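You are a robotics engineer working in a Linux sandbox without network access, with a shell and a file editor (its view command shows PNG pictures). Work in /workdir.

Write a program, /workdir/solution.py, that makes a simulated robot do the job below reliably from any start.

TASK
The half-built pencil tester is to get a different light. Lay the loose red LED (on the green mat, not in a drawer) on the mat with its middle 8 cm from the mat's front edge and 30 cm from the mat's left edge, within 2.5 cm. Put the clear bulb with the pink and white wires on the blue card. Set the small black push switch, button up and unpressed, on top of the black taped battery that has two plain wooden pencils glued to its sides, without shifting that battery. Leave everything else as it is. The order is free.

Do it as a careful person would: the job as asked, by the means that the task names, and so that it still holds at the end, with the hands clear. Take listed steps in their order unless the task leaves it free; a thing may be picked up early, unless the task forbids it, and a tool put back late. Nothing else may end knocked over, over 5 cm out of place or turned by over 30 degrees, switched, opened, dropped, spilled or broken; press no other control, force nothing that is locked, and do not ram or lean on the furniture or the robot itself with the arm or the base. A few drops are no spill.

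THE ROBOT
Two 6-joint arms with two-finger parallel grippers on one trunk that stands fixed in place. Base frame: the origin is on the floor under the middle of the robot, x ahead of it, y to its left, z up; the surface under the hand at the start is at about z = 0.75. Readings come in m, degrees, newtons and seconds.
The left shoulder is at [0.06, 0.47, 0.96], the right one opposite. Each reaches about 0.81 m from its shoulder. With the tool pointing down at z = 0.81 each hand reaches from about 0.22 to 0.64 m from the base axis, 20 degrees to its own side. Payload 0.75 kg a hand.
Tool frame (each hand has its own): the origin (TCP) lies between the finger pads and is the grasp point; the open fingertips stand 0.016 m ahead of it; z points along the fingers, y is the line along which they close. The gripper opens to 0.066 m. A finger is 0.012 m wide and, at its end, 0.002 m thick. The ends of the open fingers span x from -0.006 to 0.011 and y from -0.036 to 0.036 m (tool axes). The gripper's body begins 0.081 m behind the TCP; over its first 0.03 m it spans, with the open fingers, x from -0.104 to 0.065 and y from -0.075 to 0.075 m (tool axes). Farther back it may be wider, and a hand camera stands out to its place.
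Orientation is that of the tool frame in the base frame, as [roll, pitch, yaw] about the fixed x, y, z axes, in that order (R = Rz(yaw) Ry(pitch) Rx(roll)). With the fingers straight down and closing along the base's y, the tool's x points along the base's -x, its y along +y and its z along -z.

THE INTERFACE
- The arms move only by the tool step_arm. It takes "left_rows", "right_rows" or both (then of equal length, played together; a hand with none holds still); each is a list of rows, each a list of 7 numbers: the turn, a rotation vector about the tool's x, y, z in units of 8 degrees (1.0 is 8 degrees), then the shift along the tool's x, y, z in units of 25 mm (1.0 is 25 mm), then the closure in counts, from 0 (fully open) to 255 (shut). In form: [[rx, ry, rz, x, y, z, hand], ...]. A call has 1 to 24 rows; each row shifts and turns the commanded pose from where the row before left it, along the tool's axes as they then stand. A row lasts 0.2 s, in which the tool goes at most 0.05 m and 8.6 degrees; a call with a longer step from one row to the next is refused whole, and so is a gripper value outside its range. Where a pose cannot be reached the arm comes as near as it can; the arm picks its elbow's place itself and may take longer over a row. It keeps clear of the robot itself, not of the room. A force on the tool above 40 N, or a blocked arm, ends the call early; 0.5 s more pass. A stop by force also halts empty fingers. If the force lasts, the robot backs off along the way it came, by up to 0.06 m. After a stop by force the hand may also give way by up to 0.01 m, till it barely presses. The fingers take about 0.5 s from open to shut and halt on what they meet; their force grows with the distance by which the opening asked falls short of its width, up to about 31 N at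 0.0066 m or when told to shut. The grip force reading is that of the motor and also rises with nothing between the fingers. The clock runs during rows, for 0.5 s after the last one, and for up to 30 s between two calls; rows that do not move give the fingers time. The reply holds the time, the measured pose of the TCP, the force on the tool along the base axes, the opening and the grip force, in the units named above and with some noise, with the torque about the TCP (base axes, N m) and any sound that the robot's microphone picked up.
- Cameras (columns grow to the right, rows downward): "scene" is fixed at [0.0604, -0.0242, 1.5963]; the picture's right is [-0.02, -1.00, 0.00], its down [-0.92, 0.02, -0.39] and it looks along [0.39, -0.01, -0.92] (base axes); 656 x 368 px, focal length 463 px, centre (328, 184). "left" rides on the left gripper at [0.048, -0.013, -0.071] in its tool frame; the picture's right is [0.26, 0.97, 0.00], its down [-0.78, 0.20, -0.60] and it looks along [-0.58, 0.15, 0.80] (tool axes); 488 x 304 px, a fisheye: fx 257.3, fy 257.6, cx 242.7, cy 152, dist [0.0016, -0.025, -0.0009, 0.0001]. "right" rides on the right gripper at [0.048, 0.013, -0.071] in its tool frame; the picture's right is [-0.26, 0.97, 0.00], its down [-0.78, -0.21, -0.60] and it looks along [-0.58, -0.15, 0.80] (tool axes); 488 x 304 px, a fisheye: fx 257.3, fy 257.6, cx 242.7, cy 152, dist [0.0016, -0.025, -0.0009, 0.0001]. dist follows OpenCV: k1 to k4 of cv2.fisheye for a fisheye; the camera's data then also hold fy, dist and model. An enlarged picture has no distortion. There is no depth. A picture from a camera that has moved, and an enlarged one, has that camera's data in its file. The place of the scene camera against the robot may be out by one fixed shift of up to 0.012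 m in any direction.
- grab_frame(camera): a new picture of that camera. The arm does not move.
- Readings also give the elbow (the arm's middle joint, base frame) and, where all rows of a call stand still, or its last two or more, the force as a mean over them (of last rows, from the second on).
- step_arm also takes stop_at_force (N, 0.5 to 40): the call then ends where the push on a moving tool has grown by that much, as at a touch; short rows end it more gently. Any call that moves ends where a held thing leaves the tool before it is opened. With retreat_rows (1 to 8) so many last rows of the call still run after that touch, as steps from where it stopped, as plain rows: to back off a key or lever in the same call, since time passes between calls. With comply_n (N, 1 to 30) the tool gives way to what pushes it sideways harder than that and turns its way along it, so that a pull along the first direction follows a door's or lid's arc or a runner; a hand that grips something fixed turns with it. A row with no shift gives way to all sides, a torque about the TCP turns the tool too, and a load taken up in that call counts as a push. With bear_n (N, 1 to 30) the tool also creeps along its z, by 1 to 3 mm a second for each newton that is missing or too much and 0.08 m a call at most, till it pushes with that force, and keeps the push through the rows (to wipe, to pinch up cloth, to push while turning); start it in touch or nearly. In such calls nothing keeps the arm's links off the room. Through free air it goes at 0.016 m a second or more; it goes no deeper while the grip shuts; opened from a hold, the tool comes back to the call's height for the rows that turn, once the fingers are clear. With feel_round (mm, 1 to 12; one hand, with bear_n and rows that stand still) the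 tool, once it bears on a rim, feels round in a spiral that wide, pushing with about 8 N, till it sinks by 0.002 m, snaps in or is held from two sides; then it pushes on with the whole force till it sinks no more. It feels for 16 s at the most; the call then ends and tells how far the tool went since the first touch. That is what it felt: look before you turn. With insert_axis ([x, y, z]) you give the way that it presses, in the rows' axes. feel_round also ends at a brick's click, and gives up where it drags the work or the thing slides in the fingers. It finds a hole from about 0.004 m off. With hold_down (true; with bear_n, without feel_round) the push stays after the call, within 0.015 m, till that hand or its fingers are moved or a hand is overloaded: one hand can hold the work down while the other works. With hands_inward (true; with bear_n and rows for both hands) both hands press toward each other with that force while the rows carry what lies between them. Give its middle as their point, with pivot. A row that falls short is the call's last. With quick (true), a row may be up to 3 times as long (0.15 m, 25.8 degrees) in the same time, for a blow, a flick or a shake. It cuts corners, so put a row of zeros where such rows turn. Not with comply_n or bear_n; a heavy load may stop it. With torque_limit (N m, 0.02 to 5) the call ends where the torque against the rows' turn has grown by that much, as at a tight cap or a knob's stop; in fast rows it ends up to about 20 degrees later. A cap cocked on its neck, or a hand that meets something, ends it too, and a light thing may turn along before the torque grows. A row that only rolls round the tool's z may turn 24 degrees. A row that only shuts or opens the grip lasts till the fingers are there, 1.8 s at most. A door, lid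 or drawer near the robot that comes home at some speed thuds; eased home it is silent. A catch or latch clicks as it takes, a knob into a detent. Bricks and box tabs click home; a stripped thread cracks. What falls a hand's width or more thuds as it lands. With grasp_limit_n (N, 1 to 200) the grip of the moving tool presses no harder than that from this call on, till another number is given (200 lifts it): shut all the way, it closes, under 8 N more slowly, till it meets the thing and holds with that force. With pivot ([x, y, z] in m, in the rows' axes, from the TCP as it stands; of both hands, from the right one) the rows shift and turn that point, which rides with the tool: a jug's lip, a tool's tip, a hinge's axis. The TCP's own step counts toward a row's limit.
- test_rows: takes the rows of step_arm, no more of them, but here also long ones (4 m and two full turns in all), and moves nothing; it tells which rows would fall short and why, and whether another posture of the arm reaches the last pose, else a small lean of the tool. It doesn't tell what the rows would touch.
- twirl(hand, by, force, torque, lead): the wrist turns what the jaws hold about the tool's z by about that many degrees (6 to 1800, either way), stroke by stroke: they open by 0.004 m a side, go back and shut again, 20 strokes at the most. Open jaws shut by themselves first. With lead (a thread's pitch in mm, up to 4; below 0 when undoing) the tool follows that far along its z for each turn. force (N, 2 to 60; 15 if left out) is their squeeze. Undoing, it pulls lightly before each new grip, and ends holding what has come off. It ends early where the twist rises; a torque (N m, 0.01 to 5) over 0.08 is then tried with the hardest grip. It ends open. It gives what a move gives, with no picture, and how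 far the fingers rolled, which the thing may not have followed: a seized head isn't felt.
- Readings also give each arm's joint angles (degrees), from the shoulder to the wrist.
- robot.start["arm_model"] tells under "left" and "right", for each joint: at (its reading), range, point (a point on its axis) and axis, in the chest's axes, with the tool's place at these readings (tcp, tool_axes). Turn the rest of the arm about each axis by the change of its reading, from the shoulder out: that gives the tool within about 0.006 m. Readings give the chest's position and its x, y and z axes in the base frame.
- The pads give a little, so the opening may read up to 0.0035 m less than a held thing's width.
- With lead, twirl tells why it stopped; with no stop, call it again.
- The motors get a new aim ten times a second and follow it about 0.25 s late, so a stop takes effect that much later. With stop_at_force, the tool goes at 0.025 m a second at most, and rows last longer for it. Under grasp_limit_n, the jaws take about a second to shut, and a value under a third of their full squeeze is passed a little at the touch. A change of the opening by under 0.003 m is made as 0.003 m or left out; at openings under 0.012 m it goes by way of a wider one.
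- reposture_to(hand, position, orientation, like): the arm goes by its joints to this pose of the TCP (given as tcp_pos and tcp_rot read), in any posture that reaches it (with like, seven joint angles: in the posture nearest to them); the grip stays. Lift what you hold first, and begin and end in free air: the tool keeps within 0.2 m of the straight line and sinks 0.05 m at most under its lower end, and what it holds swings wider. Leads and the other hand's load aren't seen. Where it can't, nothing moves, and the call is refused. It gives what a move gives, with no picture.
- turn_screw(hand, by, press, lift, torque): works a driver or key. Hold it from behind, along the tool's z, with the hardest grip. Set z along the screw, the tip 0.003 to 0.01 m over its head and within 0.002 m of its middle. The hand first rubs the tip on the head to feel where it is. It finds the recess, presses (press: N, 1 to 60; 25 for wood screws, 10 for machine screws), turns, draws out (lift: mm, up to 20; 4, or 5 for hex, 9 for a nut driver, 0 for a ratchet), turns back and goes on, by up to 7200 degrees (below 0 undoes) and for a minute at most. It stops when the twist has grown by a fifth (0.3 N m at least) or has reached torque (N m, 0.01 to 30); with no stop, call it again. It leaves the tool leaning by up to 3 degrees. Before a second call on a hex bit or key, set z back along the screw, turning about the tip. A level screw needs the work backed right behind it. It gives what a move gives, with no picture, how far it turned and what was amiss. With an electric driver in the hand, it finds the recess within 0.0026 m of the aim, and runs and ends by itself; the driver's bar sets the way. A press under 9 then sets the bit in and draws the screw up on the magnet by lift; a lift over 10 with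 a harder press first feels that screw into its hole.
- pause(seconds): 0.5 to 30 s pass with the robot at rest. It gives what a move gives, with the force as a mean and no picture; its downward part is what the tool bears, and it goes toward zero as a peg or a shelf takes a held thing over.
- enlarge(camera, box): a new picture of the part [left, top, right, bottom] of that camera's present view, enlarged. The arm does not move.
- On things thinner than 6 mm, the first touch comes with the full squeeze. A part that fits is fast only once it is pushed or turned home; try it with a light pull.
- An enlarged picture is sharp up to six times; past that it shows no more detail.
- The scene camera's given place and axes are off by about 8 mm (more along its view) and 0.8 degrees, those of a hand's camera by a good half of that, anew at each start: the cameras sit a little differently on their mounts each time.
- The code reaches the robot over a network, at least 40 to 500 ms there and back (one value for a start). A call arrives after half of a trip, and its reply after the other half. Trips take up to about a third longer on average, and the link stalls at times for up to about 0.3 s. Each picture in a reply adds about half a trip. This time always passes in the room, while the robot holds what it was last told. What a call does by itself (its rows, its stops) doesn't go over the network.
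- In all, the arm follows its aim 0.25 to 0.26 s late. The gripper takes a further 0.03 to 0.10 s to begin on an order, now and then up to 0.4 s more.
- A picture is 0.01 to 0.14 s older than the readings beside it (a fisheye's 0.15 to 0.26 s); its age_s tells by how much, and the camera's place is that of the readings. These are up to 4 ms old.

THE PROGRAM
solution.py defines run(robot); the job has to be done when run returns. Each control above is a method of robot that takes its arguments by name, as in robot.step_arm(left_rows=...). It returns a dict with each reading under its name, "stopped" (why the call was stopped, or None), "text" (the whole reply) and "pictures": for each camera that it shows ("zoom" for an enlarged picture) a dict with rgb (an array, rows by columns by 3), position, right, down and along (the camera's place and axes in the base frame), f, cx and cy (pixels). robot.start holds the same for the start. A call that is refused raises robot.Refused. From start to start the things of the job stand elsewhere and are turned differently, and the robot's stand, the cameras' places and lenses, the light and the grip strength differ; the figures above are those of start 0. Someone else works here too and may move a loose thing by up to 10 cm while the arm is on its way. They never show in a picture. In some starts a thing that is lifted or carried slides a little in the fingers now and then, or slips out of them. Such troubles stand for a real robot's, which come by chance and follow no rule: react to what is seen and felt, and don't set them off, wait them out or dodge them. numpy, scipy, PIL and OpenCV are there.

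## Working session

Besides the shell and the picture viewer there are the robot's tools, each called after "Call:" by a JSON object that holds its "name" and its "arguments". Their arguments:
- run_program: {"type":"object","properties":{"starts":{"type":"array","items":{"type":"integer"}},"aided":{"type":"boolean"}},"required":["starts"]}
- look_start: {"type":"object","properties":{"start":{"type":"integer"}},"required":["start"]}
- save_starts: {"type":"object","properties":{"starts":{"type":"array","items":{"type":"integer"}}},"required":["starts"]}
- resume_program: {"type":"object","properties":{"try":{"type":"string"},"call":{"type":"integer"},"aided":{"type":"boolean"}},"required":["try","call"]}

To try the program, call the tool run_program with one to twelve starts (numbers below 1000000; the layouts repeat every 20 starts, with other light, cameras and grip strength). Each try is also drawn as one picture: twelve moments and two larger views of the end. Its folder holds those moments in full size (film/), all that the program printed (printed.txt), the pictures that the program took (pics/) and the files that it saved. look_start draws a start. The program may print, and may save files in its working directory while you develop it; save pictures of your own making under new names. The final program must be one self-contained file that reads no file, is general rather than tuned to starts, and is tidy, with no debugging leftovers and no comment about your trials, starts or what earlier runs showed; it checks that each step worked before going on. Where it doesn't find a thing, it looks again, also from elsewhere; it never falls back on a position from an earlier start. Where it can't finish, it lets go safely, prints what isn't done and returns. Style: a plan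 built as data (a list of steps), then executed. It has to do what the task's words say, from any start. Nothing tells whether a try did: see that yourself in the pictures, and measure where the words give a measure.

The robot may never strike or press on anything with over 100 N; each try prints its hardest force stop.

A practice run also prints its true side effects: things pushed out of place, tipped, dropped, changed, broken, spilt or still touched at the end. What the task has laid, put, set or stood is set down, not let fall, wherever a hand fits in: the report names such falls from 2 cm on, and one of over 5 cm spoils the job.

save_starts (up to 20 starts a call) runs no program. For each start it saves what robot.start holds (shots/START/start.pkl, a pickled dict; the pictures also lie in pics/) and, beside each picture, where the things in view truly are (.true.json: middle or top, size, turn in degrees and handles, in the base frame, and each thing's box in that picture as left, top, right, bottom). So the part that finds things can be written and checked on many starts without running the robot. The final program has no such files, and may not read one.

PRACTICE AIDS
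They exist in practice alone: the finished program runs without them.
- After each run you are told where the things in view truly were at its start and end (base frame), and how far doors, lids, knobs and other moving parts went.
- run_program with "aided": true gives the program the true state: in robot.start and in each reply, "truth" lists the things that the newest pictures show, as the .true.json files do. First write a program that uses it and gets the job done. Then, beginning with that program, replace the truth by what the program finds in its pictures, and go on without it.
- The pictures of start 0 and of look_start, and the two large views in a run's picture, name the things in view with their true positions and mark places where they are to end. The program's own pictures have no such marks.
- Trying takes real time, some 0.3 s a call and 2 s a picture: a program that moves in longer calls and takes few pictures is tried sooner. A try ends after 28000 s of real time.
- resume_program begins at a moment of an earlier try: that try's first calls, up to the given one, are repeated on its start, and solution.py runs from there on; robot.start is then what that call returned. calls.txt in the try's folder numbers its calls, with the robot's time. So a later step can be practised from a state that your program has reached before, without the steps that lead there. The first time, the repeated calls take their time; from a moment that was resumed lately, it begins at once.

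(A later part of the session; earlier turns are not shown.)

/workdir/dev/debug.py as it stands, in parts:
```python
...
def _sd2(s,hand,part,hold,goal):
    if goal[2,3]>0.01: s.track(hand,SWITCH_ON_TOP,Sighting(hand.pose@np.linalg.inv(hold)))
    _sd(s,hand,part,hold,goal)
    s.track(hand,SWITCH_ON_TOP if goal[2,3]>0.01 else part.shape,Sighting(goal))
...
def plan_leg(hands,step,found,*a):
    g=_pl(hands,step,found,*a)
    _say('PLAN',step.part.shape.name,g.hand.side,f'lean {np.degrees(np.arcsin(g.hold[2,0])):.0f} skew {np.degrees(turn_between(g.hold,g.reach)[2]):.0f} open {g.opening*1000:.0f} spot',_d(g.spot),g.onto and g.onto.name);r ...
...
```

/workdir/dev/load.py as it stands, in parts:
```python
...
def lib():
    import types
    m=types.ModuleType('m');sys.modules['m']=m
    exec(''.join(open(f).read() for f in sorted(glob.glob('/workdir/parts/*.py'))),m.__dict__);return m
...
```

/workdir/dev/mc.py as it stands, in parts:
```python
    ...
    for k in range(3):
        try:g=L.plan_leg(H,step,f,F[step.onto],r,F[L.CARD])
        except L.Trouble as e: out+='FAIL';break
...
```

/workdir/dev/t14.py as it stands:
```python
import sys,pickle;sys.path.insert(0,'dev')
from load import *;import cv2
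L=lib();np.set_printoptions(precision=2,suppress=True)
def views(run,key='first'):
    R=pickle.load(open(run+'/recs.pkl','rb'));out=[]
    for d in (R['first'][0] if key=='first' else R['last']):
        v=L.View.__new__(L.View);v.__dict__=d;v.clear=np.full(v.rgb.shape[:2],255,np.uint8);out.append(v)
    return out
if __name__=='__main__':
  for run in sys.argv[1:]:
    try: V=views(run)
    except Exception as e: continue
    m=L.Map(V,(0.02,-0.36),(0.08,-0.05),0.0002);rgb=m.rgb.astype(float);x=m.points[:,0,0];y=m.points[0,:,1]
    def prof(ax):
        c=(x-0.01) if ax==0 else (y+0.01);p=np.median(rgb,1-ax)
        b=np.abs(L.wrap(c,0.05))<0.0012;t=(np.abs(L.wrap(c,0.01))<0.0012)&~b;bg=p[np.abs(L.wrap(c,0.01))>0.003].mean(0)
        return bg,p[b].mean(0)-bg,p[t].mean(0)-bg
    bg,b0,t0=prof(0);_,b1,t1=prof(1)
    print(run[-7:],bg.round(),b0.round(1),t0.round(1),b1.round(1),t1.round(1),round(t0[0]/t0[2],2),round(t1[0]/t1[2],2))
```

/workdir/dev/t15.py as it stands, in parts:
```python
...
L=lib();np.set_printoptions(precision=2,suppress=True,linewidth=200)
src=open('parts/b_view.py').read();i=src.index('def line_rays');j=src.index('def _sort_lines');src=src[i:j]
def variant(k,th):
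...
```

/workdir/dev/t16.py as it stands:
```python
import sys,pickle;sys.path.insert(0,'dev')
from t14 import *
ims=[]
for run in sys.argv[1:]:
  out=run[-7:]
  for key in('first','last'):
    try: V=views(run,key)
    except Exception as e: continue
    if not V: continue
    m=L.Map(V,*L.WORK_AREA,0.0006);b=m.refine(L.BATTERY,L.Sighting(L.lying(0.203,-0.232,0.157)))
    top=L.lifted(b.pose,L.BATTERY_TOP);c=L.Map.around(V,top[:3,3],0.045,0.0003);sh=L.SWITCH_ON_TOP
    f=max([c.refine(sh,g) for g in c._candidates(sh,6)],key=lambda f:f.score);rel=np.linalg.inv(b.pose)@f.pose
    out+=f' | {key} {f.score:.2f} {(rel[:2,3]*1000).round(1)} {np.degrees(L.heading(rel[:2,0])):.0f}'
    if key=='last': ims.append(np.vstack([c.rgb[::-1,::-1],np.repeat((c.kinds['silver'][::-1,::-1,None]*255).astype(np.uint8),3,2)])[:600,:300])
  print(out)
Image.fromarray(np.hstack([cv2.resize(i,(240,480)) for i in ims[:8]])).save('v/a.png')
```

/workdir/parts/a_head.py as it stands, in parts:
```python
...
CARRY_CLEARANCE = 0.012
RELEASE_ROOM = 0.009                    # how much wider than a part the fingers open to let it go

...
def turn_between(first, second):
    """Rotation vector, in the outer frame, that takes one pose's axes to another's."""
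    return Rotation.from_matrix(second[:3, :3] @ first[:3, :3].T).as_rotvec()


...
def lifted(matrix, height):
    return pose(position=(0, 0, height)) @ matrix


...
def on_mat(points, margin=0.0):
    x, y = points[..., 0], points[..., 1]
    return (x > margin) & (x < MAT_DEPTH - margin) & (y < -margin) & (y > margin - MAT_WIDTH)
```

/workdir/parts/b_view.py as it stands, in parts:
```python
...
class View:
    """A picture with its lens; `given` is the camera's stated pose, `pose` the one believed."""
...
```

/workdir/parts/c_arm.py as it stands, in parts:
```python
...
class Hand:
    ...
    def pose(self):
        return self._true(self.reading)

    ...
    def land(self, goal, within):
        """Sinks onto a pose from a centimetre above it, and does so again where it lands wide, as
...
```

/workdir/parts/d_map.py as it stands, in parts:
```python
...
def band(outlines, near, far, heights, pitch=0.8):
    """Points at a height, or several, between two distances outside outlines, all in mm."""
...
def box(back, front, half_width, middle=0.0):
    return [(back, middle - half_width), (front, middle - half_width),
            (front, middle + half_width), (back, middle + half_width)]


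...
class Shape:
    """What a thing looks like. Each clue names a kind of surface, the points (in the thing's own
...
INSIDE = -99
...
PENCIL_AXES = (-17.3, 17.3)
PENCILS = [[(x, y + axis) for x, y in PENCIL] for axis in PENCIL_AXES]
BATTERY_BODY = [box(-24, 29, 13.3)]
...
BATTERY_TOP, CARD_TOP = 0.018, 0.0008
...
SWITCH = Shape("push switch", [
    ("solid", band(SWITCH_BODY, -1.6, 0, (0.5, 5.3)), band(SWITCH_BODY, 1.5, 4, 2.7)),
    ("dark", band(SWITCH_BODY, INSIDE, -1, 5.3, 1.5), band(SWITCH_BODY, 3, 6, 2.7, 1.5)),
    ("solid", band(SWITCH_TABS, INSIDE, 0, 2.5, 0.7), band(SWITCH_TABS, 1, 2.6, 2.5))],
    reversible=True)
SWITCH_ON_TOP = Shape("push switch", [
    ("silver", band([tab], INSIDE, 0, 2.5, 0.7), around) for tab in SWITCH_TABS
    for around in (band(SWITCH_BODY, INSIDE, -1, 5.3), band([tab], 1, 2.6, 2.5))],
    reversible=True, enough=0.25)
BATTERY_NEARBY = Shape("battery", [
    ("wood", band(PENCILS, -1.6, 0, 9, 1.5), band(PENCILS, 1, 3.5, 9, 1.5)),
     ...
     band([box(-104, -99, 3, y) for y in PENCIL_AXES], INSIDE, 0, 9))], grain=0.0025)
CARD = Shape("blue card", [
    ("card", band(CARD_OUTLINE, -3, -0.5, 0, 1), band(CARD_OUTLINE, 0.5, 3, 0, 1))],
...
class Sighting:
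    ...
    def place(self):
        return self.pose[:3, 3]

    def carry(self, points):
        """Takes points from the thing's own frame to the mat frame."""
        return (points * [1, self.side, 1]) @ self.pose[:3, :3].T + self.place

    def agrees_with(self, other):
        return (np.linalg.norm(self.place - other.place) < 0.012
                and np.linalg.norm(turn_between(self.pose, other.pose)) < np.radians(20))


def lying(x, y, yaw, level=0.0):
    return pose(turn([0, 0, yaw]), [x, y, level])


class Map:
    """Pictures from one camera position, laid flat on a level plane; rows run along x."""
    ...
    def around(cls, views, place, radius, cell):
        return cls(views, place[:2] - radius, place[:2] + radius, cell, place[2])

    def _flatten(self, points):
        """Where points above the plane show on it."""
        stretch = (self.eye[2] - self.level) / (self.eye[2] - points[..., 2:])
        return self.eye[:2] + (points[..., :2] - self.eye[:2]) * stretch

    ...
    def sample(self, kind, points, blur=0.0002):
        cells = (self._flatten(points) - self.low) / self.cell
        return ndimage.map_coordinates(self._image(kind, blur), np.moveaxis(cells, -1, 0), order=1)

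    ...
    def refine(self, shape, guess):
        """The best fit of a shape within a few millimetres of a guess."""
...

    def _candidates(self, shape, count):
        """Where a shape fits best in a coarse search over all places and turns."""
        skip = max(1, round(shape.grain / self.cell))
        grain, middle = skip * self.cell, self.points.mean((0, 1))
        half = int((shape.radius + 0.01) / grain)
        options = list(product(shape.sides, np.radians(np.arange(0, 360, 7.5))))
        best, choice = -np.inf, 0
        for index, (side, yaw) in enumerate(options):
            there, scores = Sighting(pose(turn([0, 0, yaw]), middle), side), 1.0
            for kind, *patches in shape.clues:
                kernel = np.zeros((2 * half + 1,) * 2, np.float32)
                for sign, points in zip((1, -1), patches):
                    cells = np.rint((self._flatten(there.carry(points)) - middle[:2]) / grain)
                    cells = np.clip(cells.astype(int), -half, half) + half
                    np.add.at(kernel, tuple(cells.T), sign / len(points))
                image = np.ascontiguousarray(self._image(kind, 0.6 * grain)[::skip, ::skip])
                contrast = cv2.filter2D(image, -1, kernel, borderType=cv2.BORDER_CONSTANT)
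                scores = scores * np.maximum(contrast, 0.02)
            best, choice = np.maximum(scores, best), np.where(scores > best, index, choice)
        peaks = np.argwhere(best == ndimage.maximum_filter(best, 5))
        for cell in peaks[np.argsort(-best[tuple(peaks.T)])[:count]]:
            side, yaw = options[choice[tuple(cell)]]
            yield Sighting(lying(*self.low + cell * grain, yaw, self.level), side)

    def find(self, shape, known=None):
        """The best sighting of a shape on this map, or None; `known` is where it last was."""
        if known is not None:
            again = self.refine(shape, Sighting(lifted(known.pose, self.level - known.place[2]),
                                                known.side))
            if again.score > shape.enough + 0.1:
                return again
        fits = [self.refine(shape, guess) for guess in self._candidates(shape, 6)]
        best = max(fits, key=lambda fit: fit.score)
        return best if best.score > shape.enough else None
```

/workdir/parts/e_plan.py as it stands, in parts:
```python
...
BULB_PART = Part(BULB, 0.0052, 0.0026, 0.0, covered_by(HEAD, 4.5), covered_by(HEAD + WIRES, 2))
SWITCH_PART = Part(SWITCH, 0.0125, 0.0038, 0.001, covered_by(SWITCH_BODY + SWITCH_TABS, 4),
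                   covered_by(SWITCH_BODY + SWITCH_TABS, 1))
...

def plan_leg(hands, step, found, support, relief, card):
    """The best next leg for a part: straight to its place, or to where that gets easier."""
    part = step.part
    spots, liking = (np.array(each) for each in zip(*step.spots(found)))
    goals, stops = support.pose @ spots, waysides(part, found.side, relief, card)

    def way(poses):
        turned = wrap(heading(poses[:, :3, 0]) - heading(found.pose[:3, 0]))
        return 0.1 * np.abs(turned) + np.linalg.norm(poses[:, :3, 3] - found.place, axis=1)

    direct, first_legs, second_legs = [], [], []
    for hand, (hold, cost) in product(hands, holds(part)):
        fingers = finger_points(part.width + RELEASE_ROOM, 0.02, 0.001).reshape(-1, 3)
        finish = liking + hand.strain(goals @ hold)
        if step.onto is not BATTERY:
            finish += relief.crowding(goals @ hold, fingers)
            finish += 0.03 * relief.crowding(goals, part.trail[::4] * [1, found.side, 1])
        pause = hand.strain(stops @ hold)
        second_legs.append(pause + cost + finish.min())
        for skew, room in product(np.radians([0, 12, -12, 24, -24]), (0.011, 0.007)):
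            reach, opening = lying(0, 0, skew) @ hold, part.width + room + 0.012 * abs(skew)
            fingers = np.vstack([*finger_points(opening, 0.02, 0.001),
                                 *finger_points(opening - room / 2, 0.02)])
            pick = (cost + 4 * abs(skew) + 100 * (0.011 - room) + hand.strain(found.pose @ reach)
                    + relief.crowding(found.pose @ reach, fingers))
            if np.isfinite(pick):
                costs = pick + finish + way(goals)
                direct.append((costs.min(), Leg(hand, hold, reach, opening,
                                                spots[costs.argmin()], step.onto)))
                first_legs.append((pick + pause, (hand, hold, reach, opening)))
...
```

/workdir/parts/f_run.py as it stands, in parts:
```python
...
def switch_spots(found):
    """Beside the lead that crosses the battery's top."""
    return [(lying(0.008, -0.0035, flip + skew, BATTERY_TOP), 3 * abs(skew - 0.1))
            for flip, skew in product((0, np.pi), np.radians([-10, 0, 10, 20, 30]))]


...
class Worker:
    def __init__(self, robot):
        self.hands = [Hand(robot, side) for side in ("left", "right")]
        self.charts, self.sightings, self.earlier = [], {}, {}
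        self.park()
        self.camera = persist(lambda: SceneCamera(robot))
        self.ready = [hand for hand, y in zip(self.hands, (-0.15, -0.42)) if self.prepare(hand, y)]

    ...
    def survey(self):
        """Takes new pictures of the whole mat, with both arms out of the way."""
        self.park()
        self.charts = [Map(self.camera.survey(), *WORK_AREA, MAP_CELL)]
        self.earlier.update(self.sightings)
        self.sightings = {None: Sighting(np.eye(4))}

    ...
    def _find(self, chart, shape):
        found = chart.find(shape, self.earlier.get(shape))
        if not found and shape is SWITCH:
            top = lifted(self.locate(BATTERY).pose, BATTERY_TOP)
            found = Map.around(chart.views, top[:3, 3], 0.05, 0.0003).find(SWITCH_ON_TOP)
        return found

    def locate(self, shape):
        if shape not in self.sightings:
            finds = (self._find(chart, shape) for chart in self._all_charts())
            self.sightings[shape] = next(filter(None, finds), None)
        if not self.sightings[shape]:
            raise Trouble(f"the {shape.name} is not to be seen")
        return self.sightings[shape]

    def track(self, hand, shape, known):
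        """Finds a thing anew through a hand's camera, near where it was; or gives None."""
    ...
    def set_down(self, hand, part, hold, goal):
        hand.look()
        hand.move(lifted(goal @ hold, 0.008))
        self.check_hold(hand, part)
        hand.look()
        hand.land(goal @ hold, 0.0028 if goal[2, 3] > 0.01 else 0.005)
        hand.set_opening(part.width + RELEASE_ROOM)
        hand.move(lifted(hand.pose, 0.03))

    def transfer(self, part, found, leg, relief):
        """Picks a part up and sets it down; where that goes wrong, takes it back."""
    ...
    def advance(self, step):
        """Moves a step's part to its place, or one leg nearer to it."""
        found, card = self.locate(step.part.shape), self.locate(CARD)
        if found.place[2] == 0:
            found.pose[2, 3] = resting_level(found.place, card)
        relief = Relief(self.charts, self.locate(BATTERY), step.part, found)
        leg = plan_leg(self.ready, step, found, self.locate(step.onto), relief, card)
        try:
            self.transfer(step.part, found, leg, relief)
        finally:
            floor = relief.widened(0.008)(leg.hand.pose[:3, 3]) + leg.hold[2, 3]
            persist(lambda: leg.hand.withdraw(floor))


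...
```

View /workdir/v/a.png

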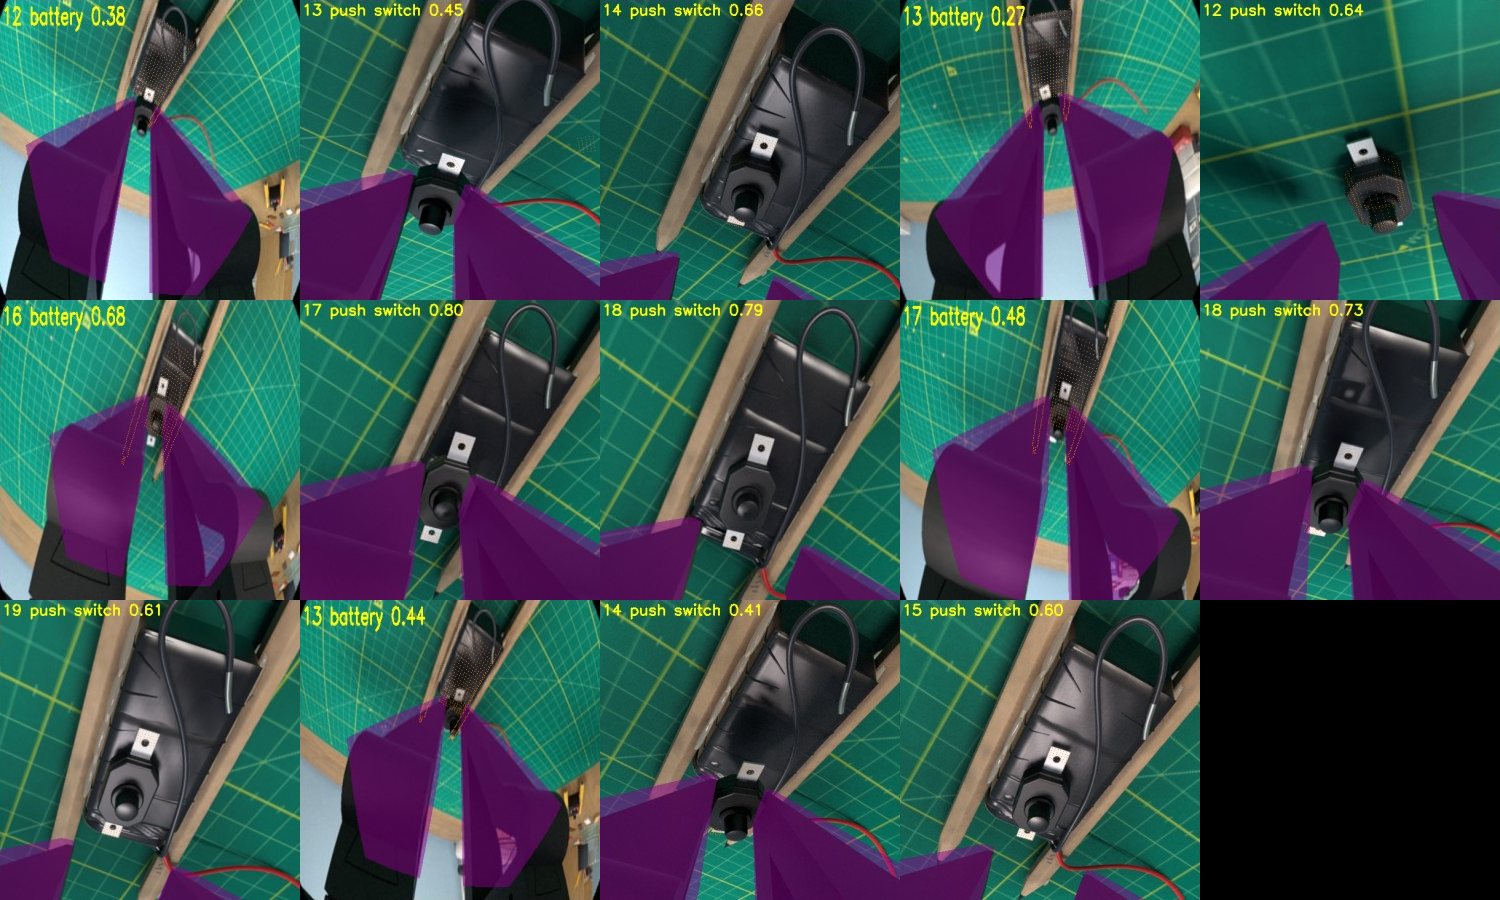

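```bash
cd /workdir; grep -E "survey|find (push|batt)" runs/009_start21/log.txt | tail -14; grep -E "survey|find (push|batt)" runs/009_start35/log.txt | tail -8;  grep -E "LAND|PLAN" runs/009_start35/log.txt | cut -c1-90|head -12; python3 dev/t16.py runs/009*; cp v/a.png v/b.png
```

```text
  find battery [ 202.4 -232.2    0. ] 9 sc 0.94 1
survey 3
  find push switch [384.6  48.5   0. ] 10 sc 0.47 1
  find battery [ 201.4 -228.9    0. ] 9 sc 0.94 1
survey 4
  find push switch [384.6  48.7   0. ] 10 sc 0.47 1
  find battery [ 201.4 -228.9    0. ] 9 sc 0.94 1
survey 5
  find push switch [384.6  48.5   0. ] 10 sc 0.48 1
  find battery [ 201.4 -228.9    0. ] 9 sc 0.94 1
survey 6
  find push switch none
  find battery [ 201.4 -228.9    0. ] 9 sc 0.94 1
  find push switch [ 209.  -232.8   18. ] 19 sc 0.57 1
  find push switch [383.6  48.6   0. ] -170 sc 0.50 1
  find battery [ 203.2 -232.4    0. ] 9 sc 0.96 1
survey 8
  find push switch [383.6  48.6   0. ] -170 sc 0.50 1
  find battery [ 203.2 -232.4    0. ] 9 sc 0.96 1
survey 9
  find push switch [383.6  48.6   0. ] -170 sc 0.50 1
  find battery [ 203.2 -232.4    0. ] 9 sc 0.96 1
PLAN wired bulb right lean -16 skew 0 open 16 spot [24.   0.   0.8] -40 blue card
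LAND [1.  0.7 0.8]
LAND [-1.  -1.4  1. ]
PLAN red LED left lean 0 skew 0 open 16 spot [  80.  -313.7    0. ] -90 None
LAND [-0.4  2.1  0.2]
LAND [ 1.  -1.4 -0.3]
PLAN push switch right lean 0 skew 0 open 24 spot [ 120. -300.    0.] 45 None
LAND [-1.5 -1.  -0.8]
LAND [-0.8 -1.2  0. ]
PLAN push switch left lean 0 skew 0 open 24 spot [ 8.  -3.5 18. ] 10 battery
LAND [ 1.3 -0.1 -0.8]
LAND [ 2.3  1.1 -0.1]
start21 | first 0.35 [37.   7.5] -152 | last 0.57 [ 7.1 -4.9] 10
start26 | first 0.22 [34.8  6.6] -172 | last 0.31 [39.1 -5. ] 9
start35 | first 0.15 [3.3 2. ] 22 | last 0.67 [11.2 -2.1] 11
start43 | first 0.19 [ 5.2 -5.4] -13 | last 0.62 [ 9.  -4.8] 179
start45 | first 0.30 [37.3  5.2] 34 | last 0.65 [11.6 -1.6] 9
```

```bash
cd /workdir; cat > dev/t12.py <<'E'
import sys,pickle;sys.path.insert(0,'dev')
from load import *;import cv2
L=lib();ims=[]
for run in sys.argv[1:]:
    R=pickle.load(open(run+'/recs.pkl','rb'))
    for d,name,P,side in R['tracks']:
        if name!='battery':continue
        v=L.View.__new__(L.View);v.__dict__=d;k=L.Sighting(P,side);sh=L.BATTERY_NEARBY
        m=L.Map.around([v],k.place,sh.radius+0.015,sh.grain/5);f=m.refine(sh,k)
        def clues(k): return [tuple(round(float(x),2) for x in (m.sample(c,k.carry(a)).sum()/(1e-6+m.sample('seen',k.carry(a)).sum()),m.sample(c,k.carry(b)).sum()/(1e-6+m.sample('seen',k.carry(b)).sum()),m.sample('seen',k.carry(a)).mean(),m.sample('seen',k.carry(b)).mean())) for c,a,b in sh.clues]
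        off=[round(float(m.refine(sh,L.Sighting(P@L.lying(*o))).score),2) for o in((0.02,0,0),(-0.02,0,0),(0.05,0,0),(-0.05,0,0),(0,0.012,0),(0,-0.012,0),(0,0.035,0),(0,-0.035,0))]
        print(run[5:],round(float(f.score),2),((f.place-k.place)*1000).round(1),clues(k),off)
        im=m.rgb.copy()
        for c,a,b in sh.clues:
            for pts,col in((a,(255,0,0)),(b,(0,0,255))):
                for x,y in ((m._flatten(k.carry(pts))-m.low)/m.cell).astype(int): cv2.circle(im,(int(y),int(x)),1,col,-1)
        ims.append(cv2.resize(im[::-1,::-1][:,220:-220],None,fx=0.6,fy=0.6,interpolation=cv2.INTER_AREA));break
Image.fromarray(np.hstack([i[:560,:290] for i in ims[:6]])).save('v/a.png')
E
python3 dev/t12.py runs/009* runs/007*; python3 - <<'E'
import json
for s in (2,):
  for c in ('scene','left','right'):
    for t in json.load(open(f'/workdir/shots/{s}/pics/000_{c}.true.json'))['things']:
        if 'switch' in t['name'] or 'taped' in t['name'] or t['name']=='wire': print({k:v for k,v in t.items() if k!='box'})
E
```

```text
009_start21 0.38 [-1.  -0.4  0. ] [(0.74, 0.01, 0.5, 0.5), (0.98, 0.91, 1.0, 0.26)] [0.57, 0.17, 0.04, 0.03, 0.04, 0.07, 0.1, 0.17]
009_start26 0.27 [-1.3 -1.6  0. ] [(0.63, 0.0, 0.38, 0.37), (0.96, 0.98, 0.98, 0.36)] [0.5, 0.19, 0.03, 0.31, 0.12, 0.08, 0.29, 0.27]
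009_start35 0.68 [4.2 2.1 0. ] [(0.85, 0.01, 0.42, 0.42), (0.95, 0.21, 0.87, 0.26)] [0.68, 0.26, 0.03, 0.04, 0.12, 0.12, 0.11, 0.3]
009_start43 0.48 [4.2 1.9 0. ] [(0.79, 0.01, 0.34, 0.35), (0.97, 0.56, 0.9, 0.25)] [0.6, 0.21, 0.03, 0.29, 0.14, 0.14, 0.26, 0.3]
009_start45 0.44 [4.2 1.  0. ] [(0.76, 0.03, 0.5, 0.5), (0.91, 0.8, 0.97, 0.16)] [0.57, 0.26, 0.27, 0.03, 0.02, 0.09, 0.13, 0.22]
007_start20 0.34 [4.2 1.6 0. ] [(0.65, 0.0, 0.35, 0.33), (0.96, 0.9, 0.97, 0.38)] [0.64, 0.24, 0.03, 0.31, 0.14, 0.11, 0.3, 0.3]
007_start21 0.77 [4.2 3.1 0. ] [(0.66, 0.08, 0.42, 0.41), (0.97, 0.08, 0.88, 0.32)] [0.69, 0.31, 0.03, 0.03, 0.12, 0.11, 0.15, 0.3]
007_start22 0.53 [4.2 2.8 0. ] [(0.66, 0.01, 0.3, 0.29), (0.97, 0.42, 0.93, 0.39)] [0.6, 0.24, 0.03, 0.31, 0.17, 0.15, 0.28, 0.28]
007_start25 0.41 [4.2 0.5 0. ] [(0.76, 0.01, 0.41, 0.41), (0.93, 0.79, 0.94, 0.21)] [0.54, 0.26, 0.03, 0.31, 0.11, 0.13, 0.21, 0.3]
007_start27 0.56 [4.2 1.8 0. ] [(0.69, 0.0, 0.37, 0.37), (0.99, 0.13, 0.85, 0.21)] [0.54, 0.3, 0.03, 0.03, 0.2, 0.13, 0.26, 0.3]
{'name': 'push switch', 'centre': [0.515, -0.122, 0.756], 'size': [0.031, 0.013, 0.006], 'yaw': 20.0, 'tilt': 0, 'foot_top_z': [0.753, 0.759]}
{'name': 'taped battery', 'centre': [0.477, 0.023, 0.762], 'size': [0.027, 0.018, 0.049], 'yaw': -81.0, 'tilt': 90, 'foot_top_z': [0.753, 0.771]}
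{'name': 'wire', 'centre': [0.469, 0.025, 0.772], 'corners': [[0.505, 0.039, 0.768], [0.504, 0.039, 0.771], [0.445, 0.016, 0.771], [0.448, 0.009, 0.771]], 'top_z': 0.773}
{'name': 'wire', 'centre': [0.517, 0.109, 0.756], 'corners': [[0.543, 0.178, 0.754], [0.543, 0.178, 0.754], [0.504, 0.04, 0.767], [0.504, 0.04, 0.767]], 'top_z': 0.767}
{'name': 'push switch button', 'centre': [0.515, -0.122, 0.762], 'handles': [[0.515, -0.122, 0.765]], 'moves': 'slides', 'axis': [0.0, 0.0, -1.0], 'now': -0.0, 'shut_open': [0.0, 0.002]}
{'name': 'push switch', 'centre': [0.515, -0.122, 0.756], 'size': [0.031, 0.013, 0.006], 'yaw': 20.0, 'tilt': 0, 'foot_top_z': [0.753, 0.759]}
{'name': 'taped battery', 'centre': [0.477, 0.023, 0.762], 'size': [0.027, 0.018, 0.049], 'yaw': -81.0, 'tilt': 90, 'foot_top_z': [0.753, 0.771]}
{'name': 'wire', 'centre': [0.469, 0.025, 0.772], 'corners': [[0.505, 0.039, 0.768], [0.504, 0.039, 0.771], [0.445, 0.016, 0.771], [0.448, 0.009, 0.771]], 'top_z': 0.773}
{'name': 'wire', 'centre': [0.517, 0.109, 0.756], 'corners': [[0.543, 0.178, 0.754], [0.543, 0.178, 0.754], [0.504, 0.04, 0.767], [0.504, 0.04, 0.767]], 'top_z': 0.767}
{'name': 'push switch button', 'centre': [0.515, -0.122, 0.762], 'handles': [[0.515, -0.122, 0.765]], 'moves': 'slides', 'axis': [0.0, 0.0, -1.0], 'now': -0.0, 'shut_open': [0.0, 0.002]}
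{'name': 'push switch', 'centre': [0.515, -0.122, 0.756], 'size': [0.031, 0.013, 0.006], 'yaw': 20.0, 'tilt': 0, 'foot_top_z': [0.753, 0.759]}
{'name': 'taped battery', 'centre': [0.477, 0.023, 0.762], 'size': [0.027, 0.018, 0.049], 'yaw': -81.0, 'tilt': 90, 'foot_top_z': [0.753, 0.771]}
{'name': 'wire', 'centre': [0.469, 0.025, 0.772], 'corners': [[0.505, 0.039, 0.768], [0.504, 0.039, 0.771], [0.445, 0.016, 0.771], [0.448, 0.009, 0.771]], 'top_z': 0.773}
{'name': 'wire', 'centre': [0.517, 0.109, 0.756], 'corners': [[0.543, 0.178, 0.754], [0.543, 0.178, 0.754], [0.504, 0.04, 0.767], [0.504, 0.04, 0.767]], 'top_z': 0.767}
{'name': 'push switch button', 'centre': [0.515, -0.122, 0.762], 'handles': [[0.515, -0.122, 0.765]], 'moves': 'slides', 'axis': [0.0, 0.0, -1.0], 'now': -0.0, 'shut_open': [0.0, 0.002]}
```

```bash
cd /workdir; python3 - <<'E'
def sub(f,a,b,n=1):
    s=open(f).read(); assert s.count(a)>=1,(f,a); open(f,'w').write(s.replace(a,b) if n==0 else s.replace(a,b,n))
A,B,C,D,E_,F=['parts/'+x for x in('a_head.py','b_view.py','c_arm.py','d_map.py','e_plan.py','f_run.py')]
sub(D,'enough=0.25)','enough=0.42)')
s=open(D).read()
i,j=s.index('BATTERY_NEARBY = Shape('),s.index('CARD = Shape(')
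s=s[:i]+'''PENCIL_CLUE = ("wood", band(PENCILS, -1.6, 0, 9, 1.5), band(PENCILS, 1, 3.5, 9, 1.5))
BATTERY = Shape("battery", [
    PENCIL_CLUE,
    ("wood", band([box(-98, -93, 3, y) for y in PENCIL_AXES], INSIDE, 0, 9),
     band([box(-104, -99, 3, y) for y in PENCIL_AXES], INSIDE, 0, 9)),
    ("grey", band(BATTERY_BODY, INSIDE, -2, 16, 2),
     band([box(-70, -40, 8), box(40, 60, 8)], INSIDE, 0, 9, 2))], grain=0.0025)
BATTERY_FROM_NEAR = Shape("battery", [
    PENCIL_CLUE,
    ("grey", band([box(-22, 10, 11)], INSIDE, 0, 17, 2),
     band([box(-22, 10, 5, y) for y in (-36, 36)], INSIDE, 0, 9, 2))], enough=0.55)
'''+s[j:]
open(D,'w').write(s)
sub(F,'BATTERY_NEARBY','BATTERY_FROM_NEAR');sub('dev/t12.py','BATTERY_NEARBY','BATTERY_FROM_NEAR')
sub(D,'''    def _candidates(self, shape, count):
        """Where a shape fits best in a coarse search over all places and turns."""''','''    def _candidates(self, shape, allowed):
        """Where a shape fits best in a coarse search over all turns and allowed places."""''')
sub(D,'''        peaks = np.argwhere(best == ndimage.maximum_filter(best, 5))
        for cell in peaks[np.argsort(-best[tuple(peaks.T)])[:count]]:''','''        peaks = np.argwhere((best == ndimage.maximum_filter(best, 5)) & allowed[::skip, ::skip])
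        for cell in peaks[np.argsort(-best[tuple(peaks.T)])[:6]]:''')
s=open(D).read()
i=s.index('    def find(self, shape')
s=s[:i]+'''    def find(self, shape, known=None):
        """The best sighting of a shape on the mat or near where it last was; or None."""
        allowed = on_mat(self.points)
        if known is not None:
            again = self.refine(shape, Sighting(lifted(known.pose, self.level - known.place[2]),
                                                known.side))
            if again.score > shape.enough + 0.1:
                return again
            allowed |= np.linalg.norm(self.points - known.place, axis=-1) < 0.12
        fits = (self.refine(shape, guess) for guess in self._candidates(shape, allowed))
        return best_of(fit for fit in fits if fit.score > shape.enough)


'''
open(D,'w').write(s)
sub(D,'''def lying(x, y''','''def best_of(sightings):
    return max(filter(None, sightings), key=lambda found: found.score, default=None)


def lying(x, y''')
sub(F,'''        found = chart.find(shape, self.earlier.get(shape))
        if not found and shape is SWITCH:
            top = lifted(self.locate(BATTERY).pose, BATTERY_TOP)
            found = Map.around(chart.views, top[:3, 3], 0.05, 0.0003).find(SWITCH_ON_TOP)
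        return found
''','''        finds = [chart.find(shape, self.earlier.get(shape))]
        if shape is SWITCH:
            top = lifted(self.locate(BATTERY).pose, BATTERY_TOP)[:3, 3]
            finds.append(Map.around(chart.views, top, 0.05, 0.0003).find(SWITCH_ON_TOP))
        return best_of(finds)
''')
sub(F,'''        self.earlier.update(self.sightings)
''','''        self.earlier.update({shape: found for shape, found in self.sightings.items() if found})
''')
sub(E_,'0.0038, 0.001,','0.0042, 0.0018,')
sub(A,'RELEASE_ROOM = 0.009 ','RELEASE_ROOM = 0.007 ')
sub(F,'lying(0.008, -0.0035,','lying(0.0095, -0.0038,')
sub(F,'''        hand.land(goal @ hold, 0.0028 if goal[2, 3] > 0.01 else 0.005)''','''        hand.land(lifted(goal @ hold, 0.0007), 0.0028 if goal[2, 3] > 0.01 else 0.005)''')
sub(F,'lifted(goal @ hold, 0.008)','lifted(goal @ hold, 0.009)')
# avoid failed legs
sub(E_,'''def plan_leg(hands, step, found, support, relief, card):
    """The best next leg for a part: straight to its place, or to where that gets easier."""''','''def plan_leg(hands, step, found, support, relief, card, failed):
    """The best next leg for a part: straight to its place, or to where that gets easier.
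    Holds like those of the failed legs are avoided."""''')
sub(E_,'''        second_legs.append(pause + cost + finish.min())
''','''        second_legs.append(pause + cost + finish.min())
        cost += 2 * sum(leg.hand is hand and np.linalg.norm(turn_between(leg.hold, hold)) < 0.2
                        for leg in failed)
''')
sub(F,'''        leg = plan_leg(self.ready, step, found, self.locate(step.onto), relief, card)
        try:
            self.transfer(step.part, found, leg, relief)
        finally:''','''        failed = [leg for there, leg in self.failed_legs if there.agrees_with(found)]
        leg = plan_leg(self.ready, step, found, self.locate(step.onto), relief, card, failed)
        try:
            self.transfer(step.part, found, leg, relief)
        except Trouble:
            self.failed_legs.append((found, leg))
            raise
        finally:''')
sub(F,'self.charts, self.sightings, self.earlier = [], {}, {}','self.charts, self.sightings, self.earlier, self.failed_legs = [], {}, {}, []')
sub('dev/mc.py','r,F[L.CARD])','r,F[L.CARD],[])')
sub('dev/t16.py','c._candidates(sh,6)','c._candidates(sh,c.seen>-1)')
sub('dev/debug.py',"""    if goal[2,3]>0.01: s.track(hand,SWITCH_ON_TOP,Sighting(hand.pose@np.linalg.inv(hold)))
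""","")
E
python3 dev/t12.py runs/009* runs/007* | cut -c1-190; cat parts/*.py dev/debug.py > solution.py; python3 -c "import solution"
```

```text
009_start21 0.86 [ 0.  -0.2  0. ] [(0.74, 0.01, 0.5, 0.5), (0.98, 0.0, 1.0, 0.87)] [0.82, 0.73, 0.73, 0.34, 0.04, 0.04, 0.02, 0.03]
009_start26 0.76 [ 2.1 -1.   0. ] [(0.63, 0.0, 0.38, 0.37), (0.97, 0.0, 1.0, 1.0)] [0.76, 0.7, 0.71, 0.32, 0.19, 0.15, 0.03, 0.03]
009_start35 0.84 [-1.   0.8  0. ] [(0.85, 0.01, 0.42, 0.42), (0.96, 0.0, 1.0, 0.99)] [0.8, 0.64, 0.42, 0.38, 0.13, 0.18, 0.03, 0.03]
009_start43 0.75 [0.4 0.  0. ] [(0.79, 0.01, 0.34, 0.35), (0.98, 0.0, 1.0, 0.96)] [0.74, 0.65, 0.44, 0.35, 0.18, 0.22, 0.02, 0.03]
009_start45 0.83 [-1.1  0.2  0. ] [(0.76, 0.03, 0.5, 0.5), (0.92, 0.0, 1.0, 0.89)] [0.8, 0.7, 0.7, 0.36, 0.07, 0.1, 0.02, 0.03]
007_start20 0.73 [0.6 1.1 0. ] [(0.65, 0.0, 0.35, 0.33), (0.96, 0.0, 1.0, 0.95)] [0.73, 0.71, 0.62, 0.32, 0.22, 0.2, 0.03, 0.03]
007_start21 0.84 [-0.5  0.8  0. ] [(0.66, 0.08, 0.42, 0.41), (0.98, 0.0, 0.98, 1.0)] [0.8, 0.65, 0.39, 0.38, 0.13, 0.16, 0.03, 0.03]
007_start22 0.67 [0.8 0.3 0. ] [(0.66, 0.01, 0.3, 0.29), (0.97, 0.0, 1.0, 0.94)] [0.68, 0.67, 0.41, 0.31, 0.25, 0.23, 0.03, 0.03]
007_start25 0.79 [0.7 0.  0. ] [(0.76, 0.01, 0.41, 0.41), (0.95, 0.0, 1.0, 0.8)] [0.76, 0.68, 0.61, 0.33, 0.18, 0.2, 0.02, 0.03]
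007_start27 0.78 [-1.4 -1.1  0. ] [(0.69, 0.0, 0.37, 0.37), (0.99, 0.0, 0.97, 1.0)] [0.75, 0.68, 0.37, 0.36, 0.21, 0.2, 0.03, 0.03]
```

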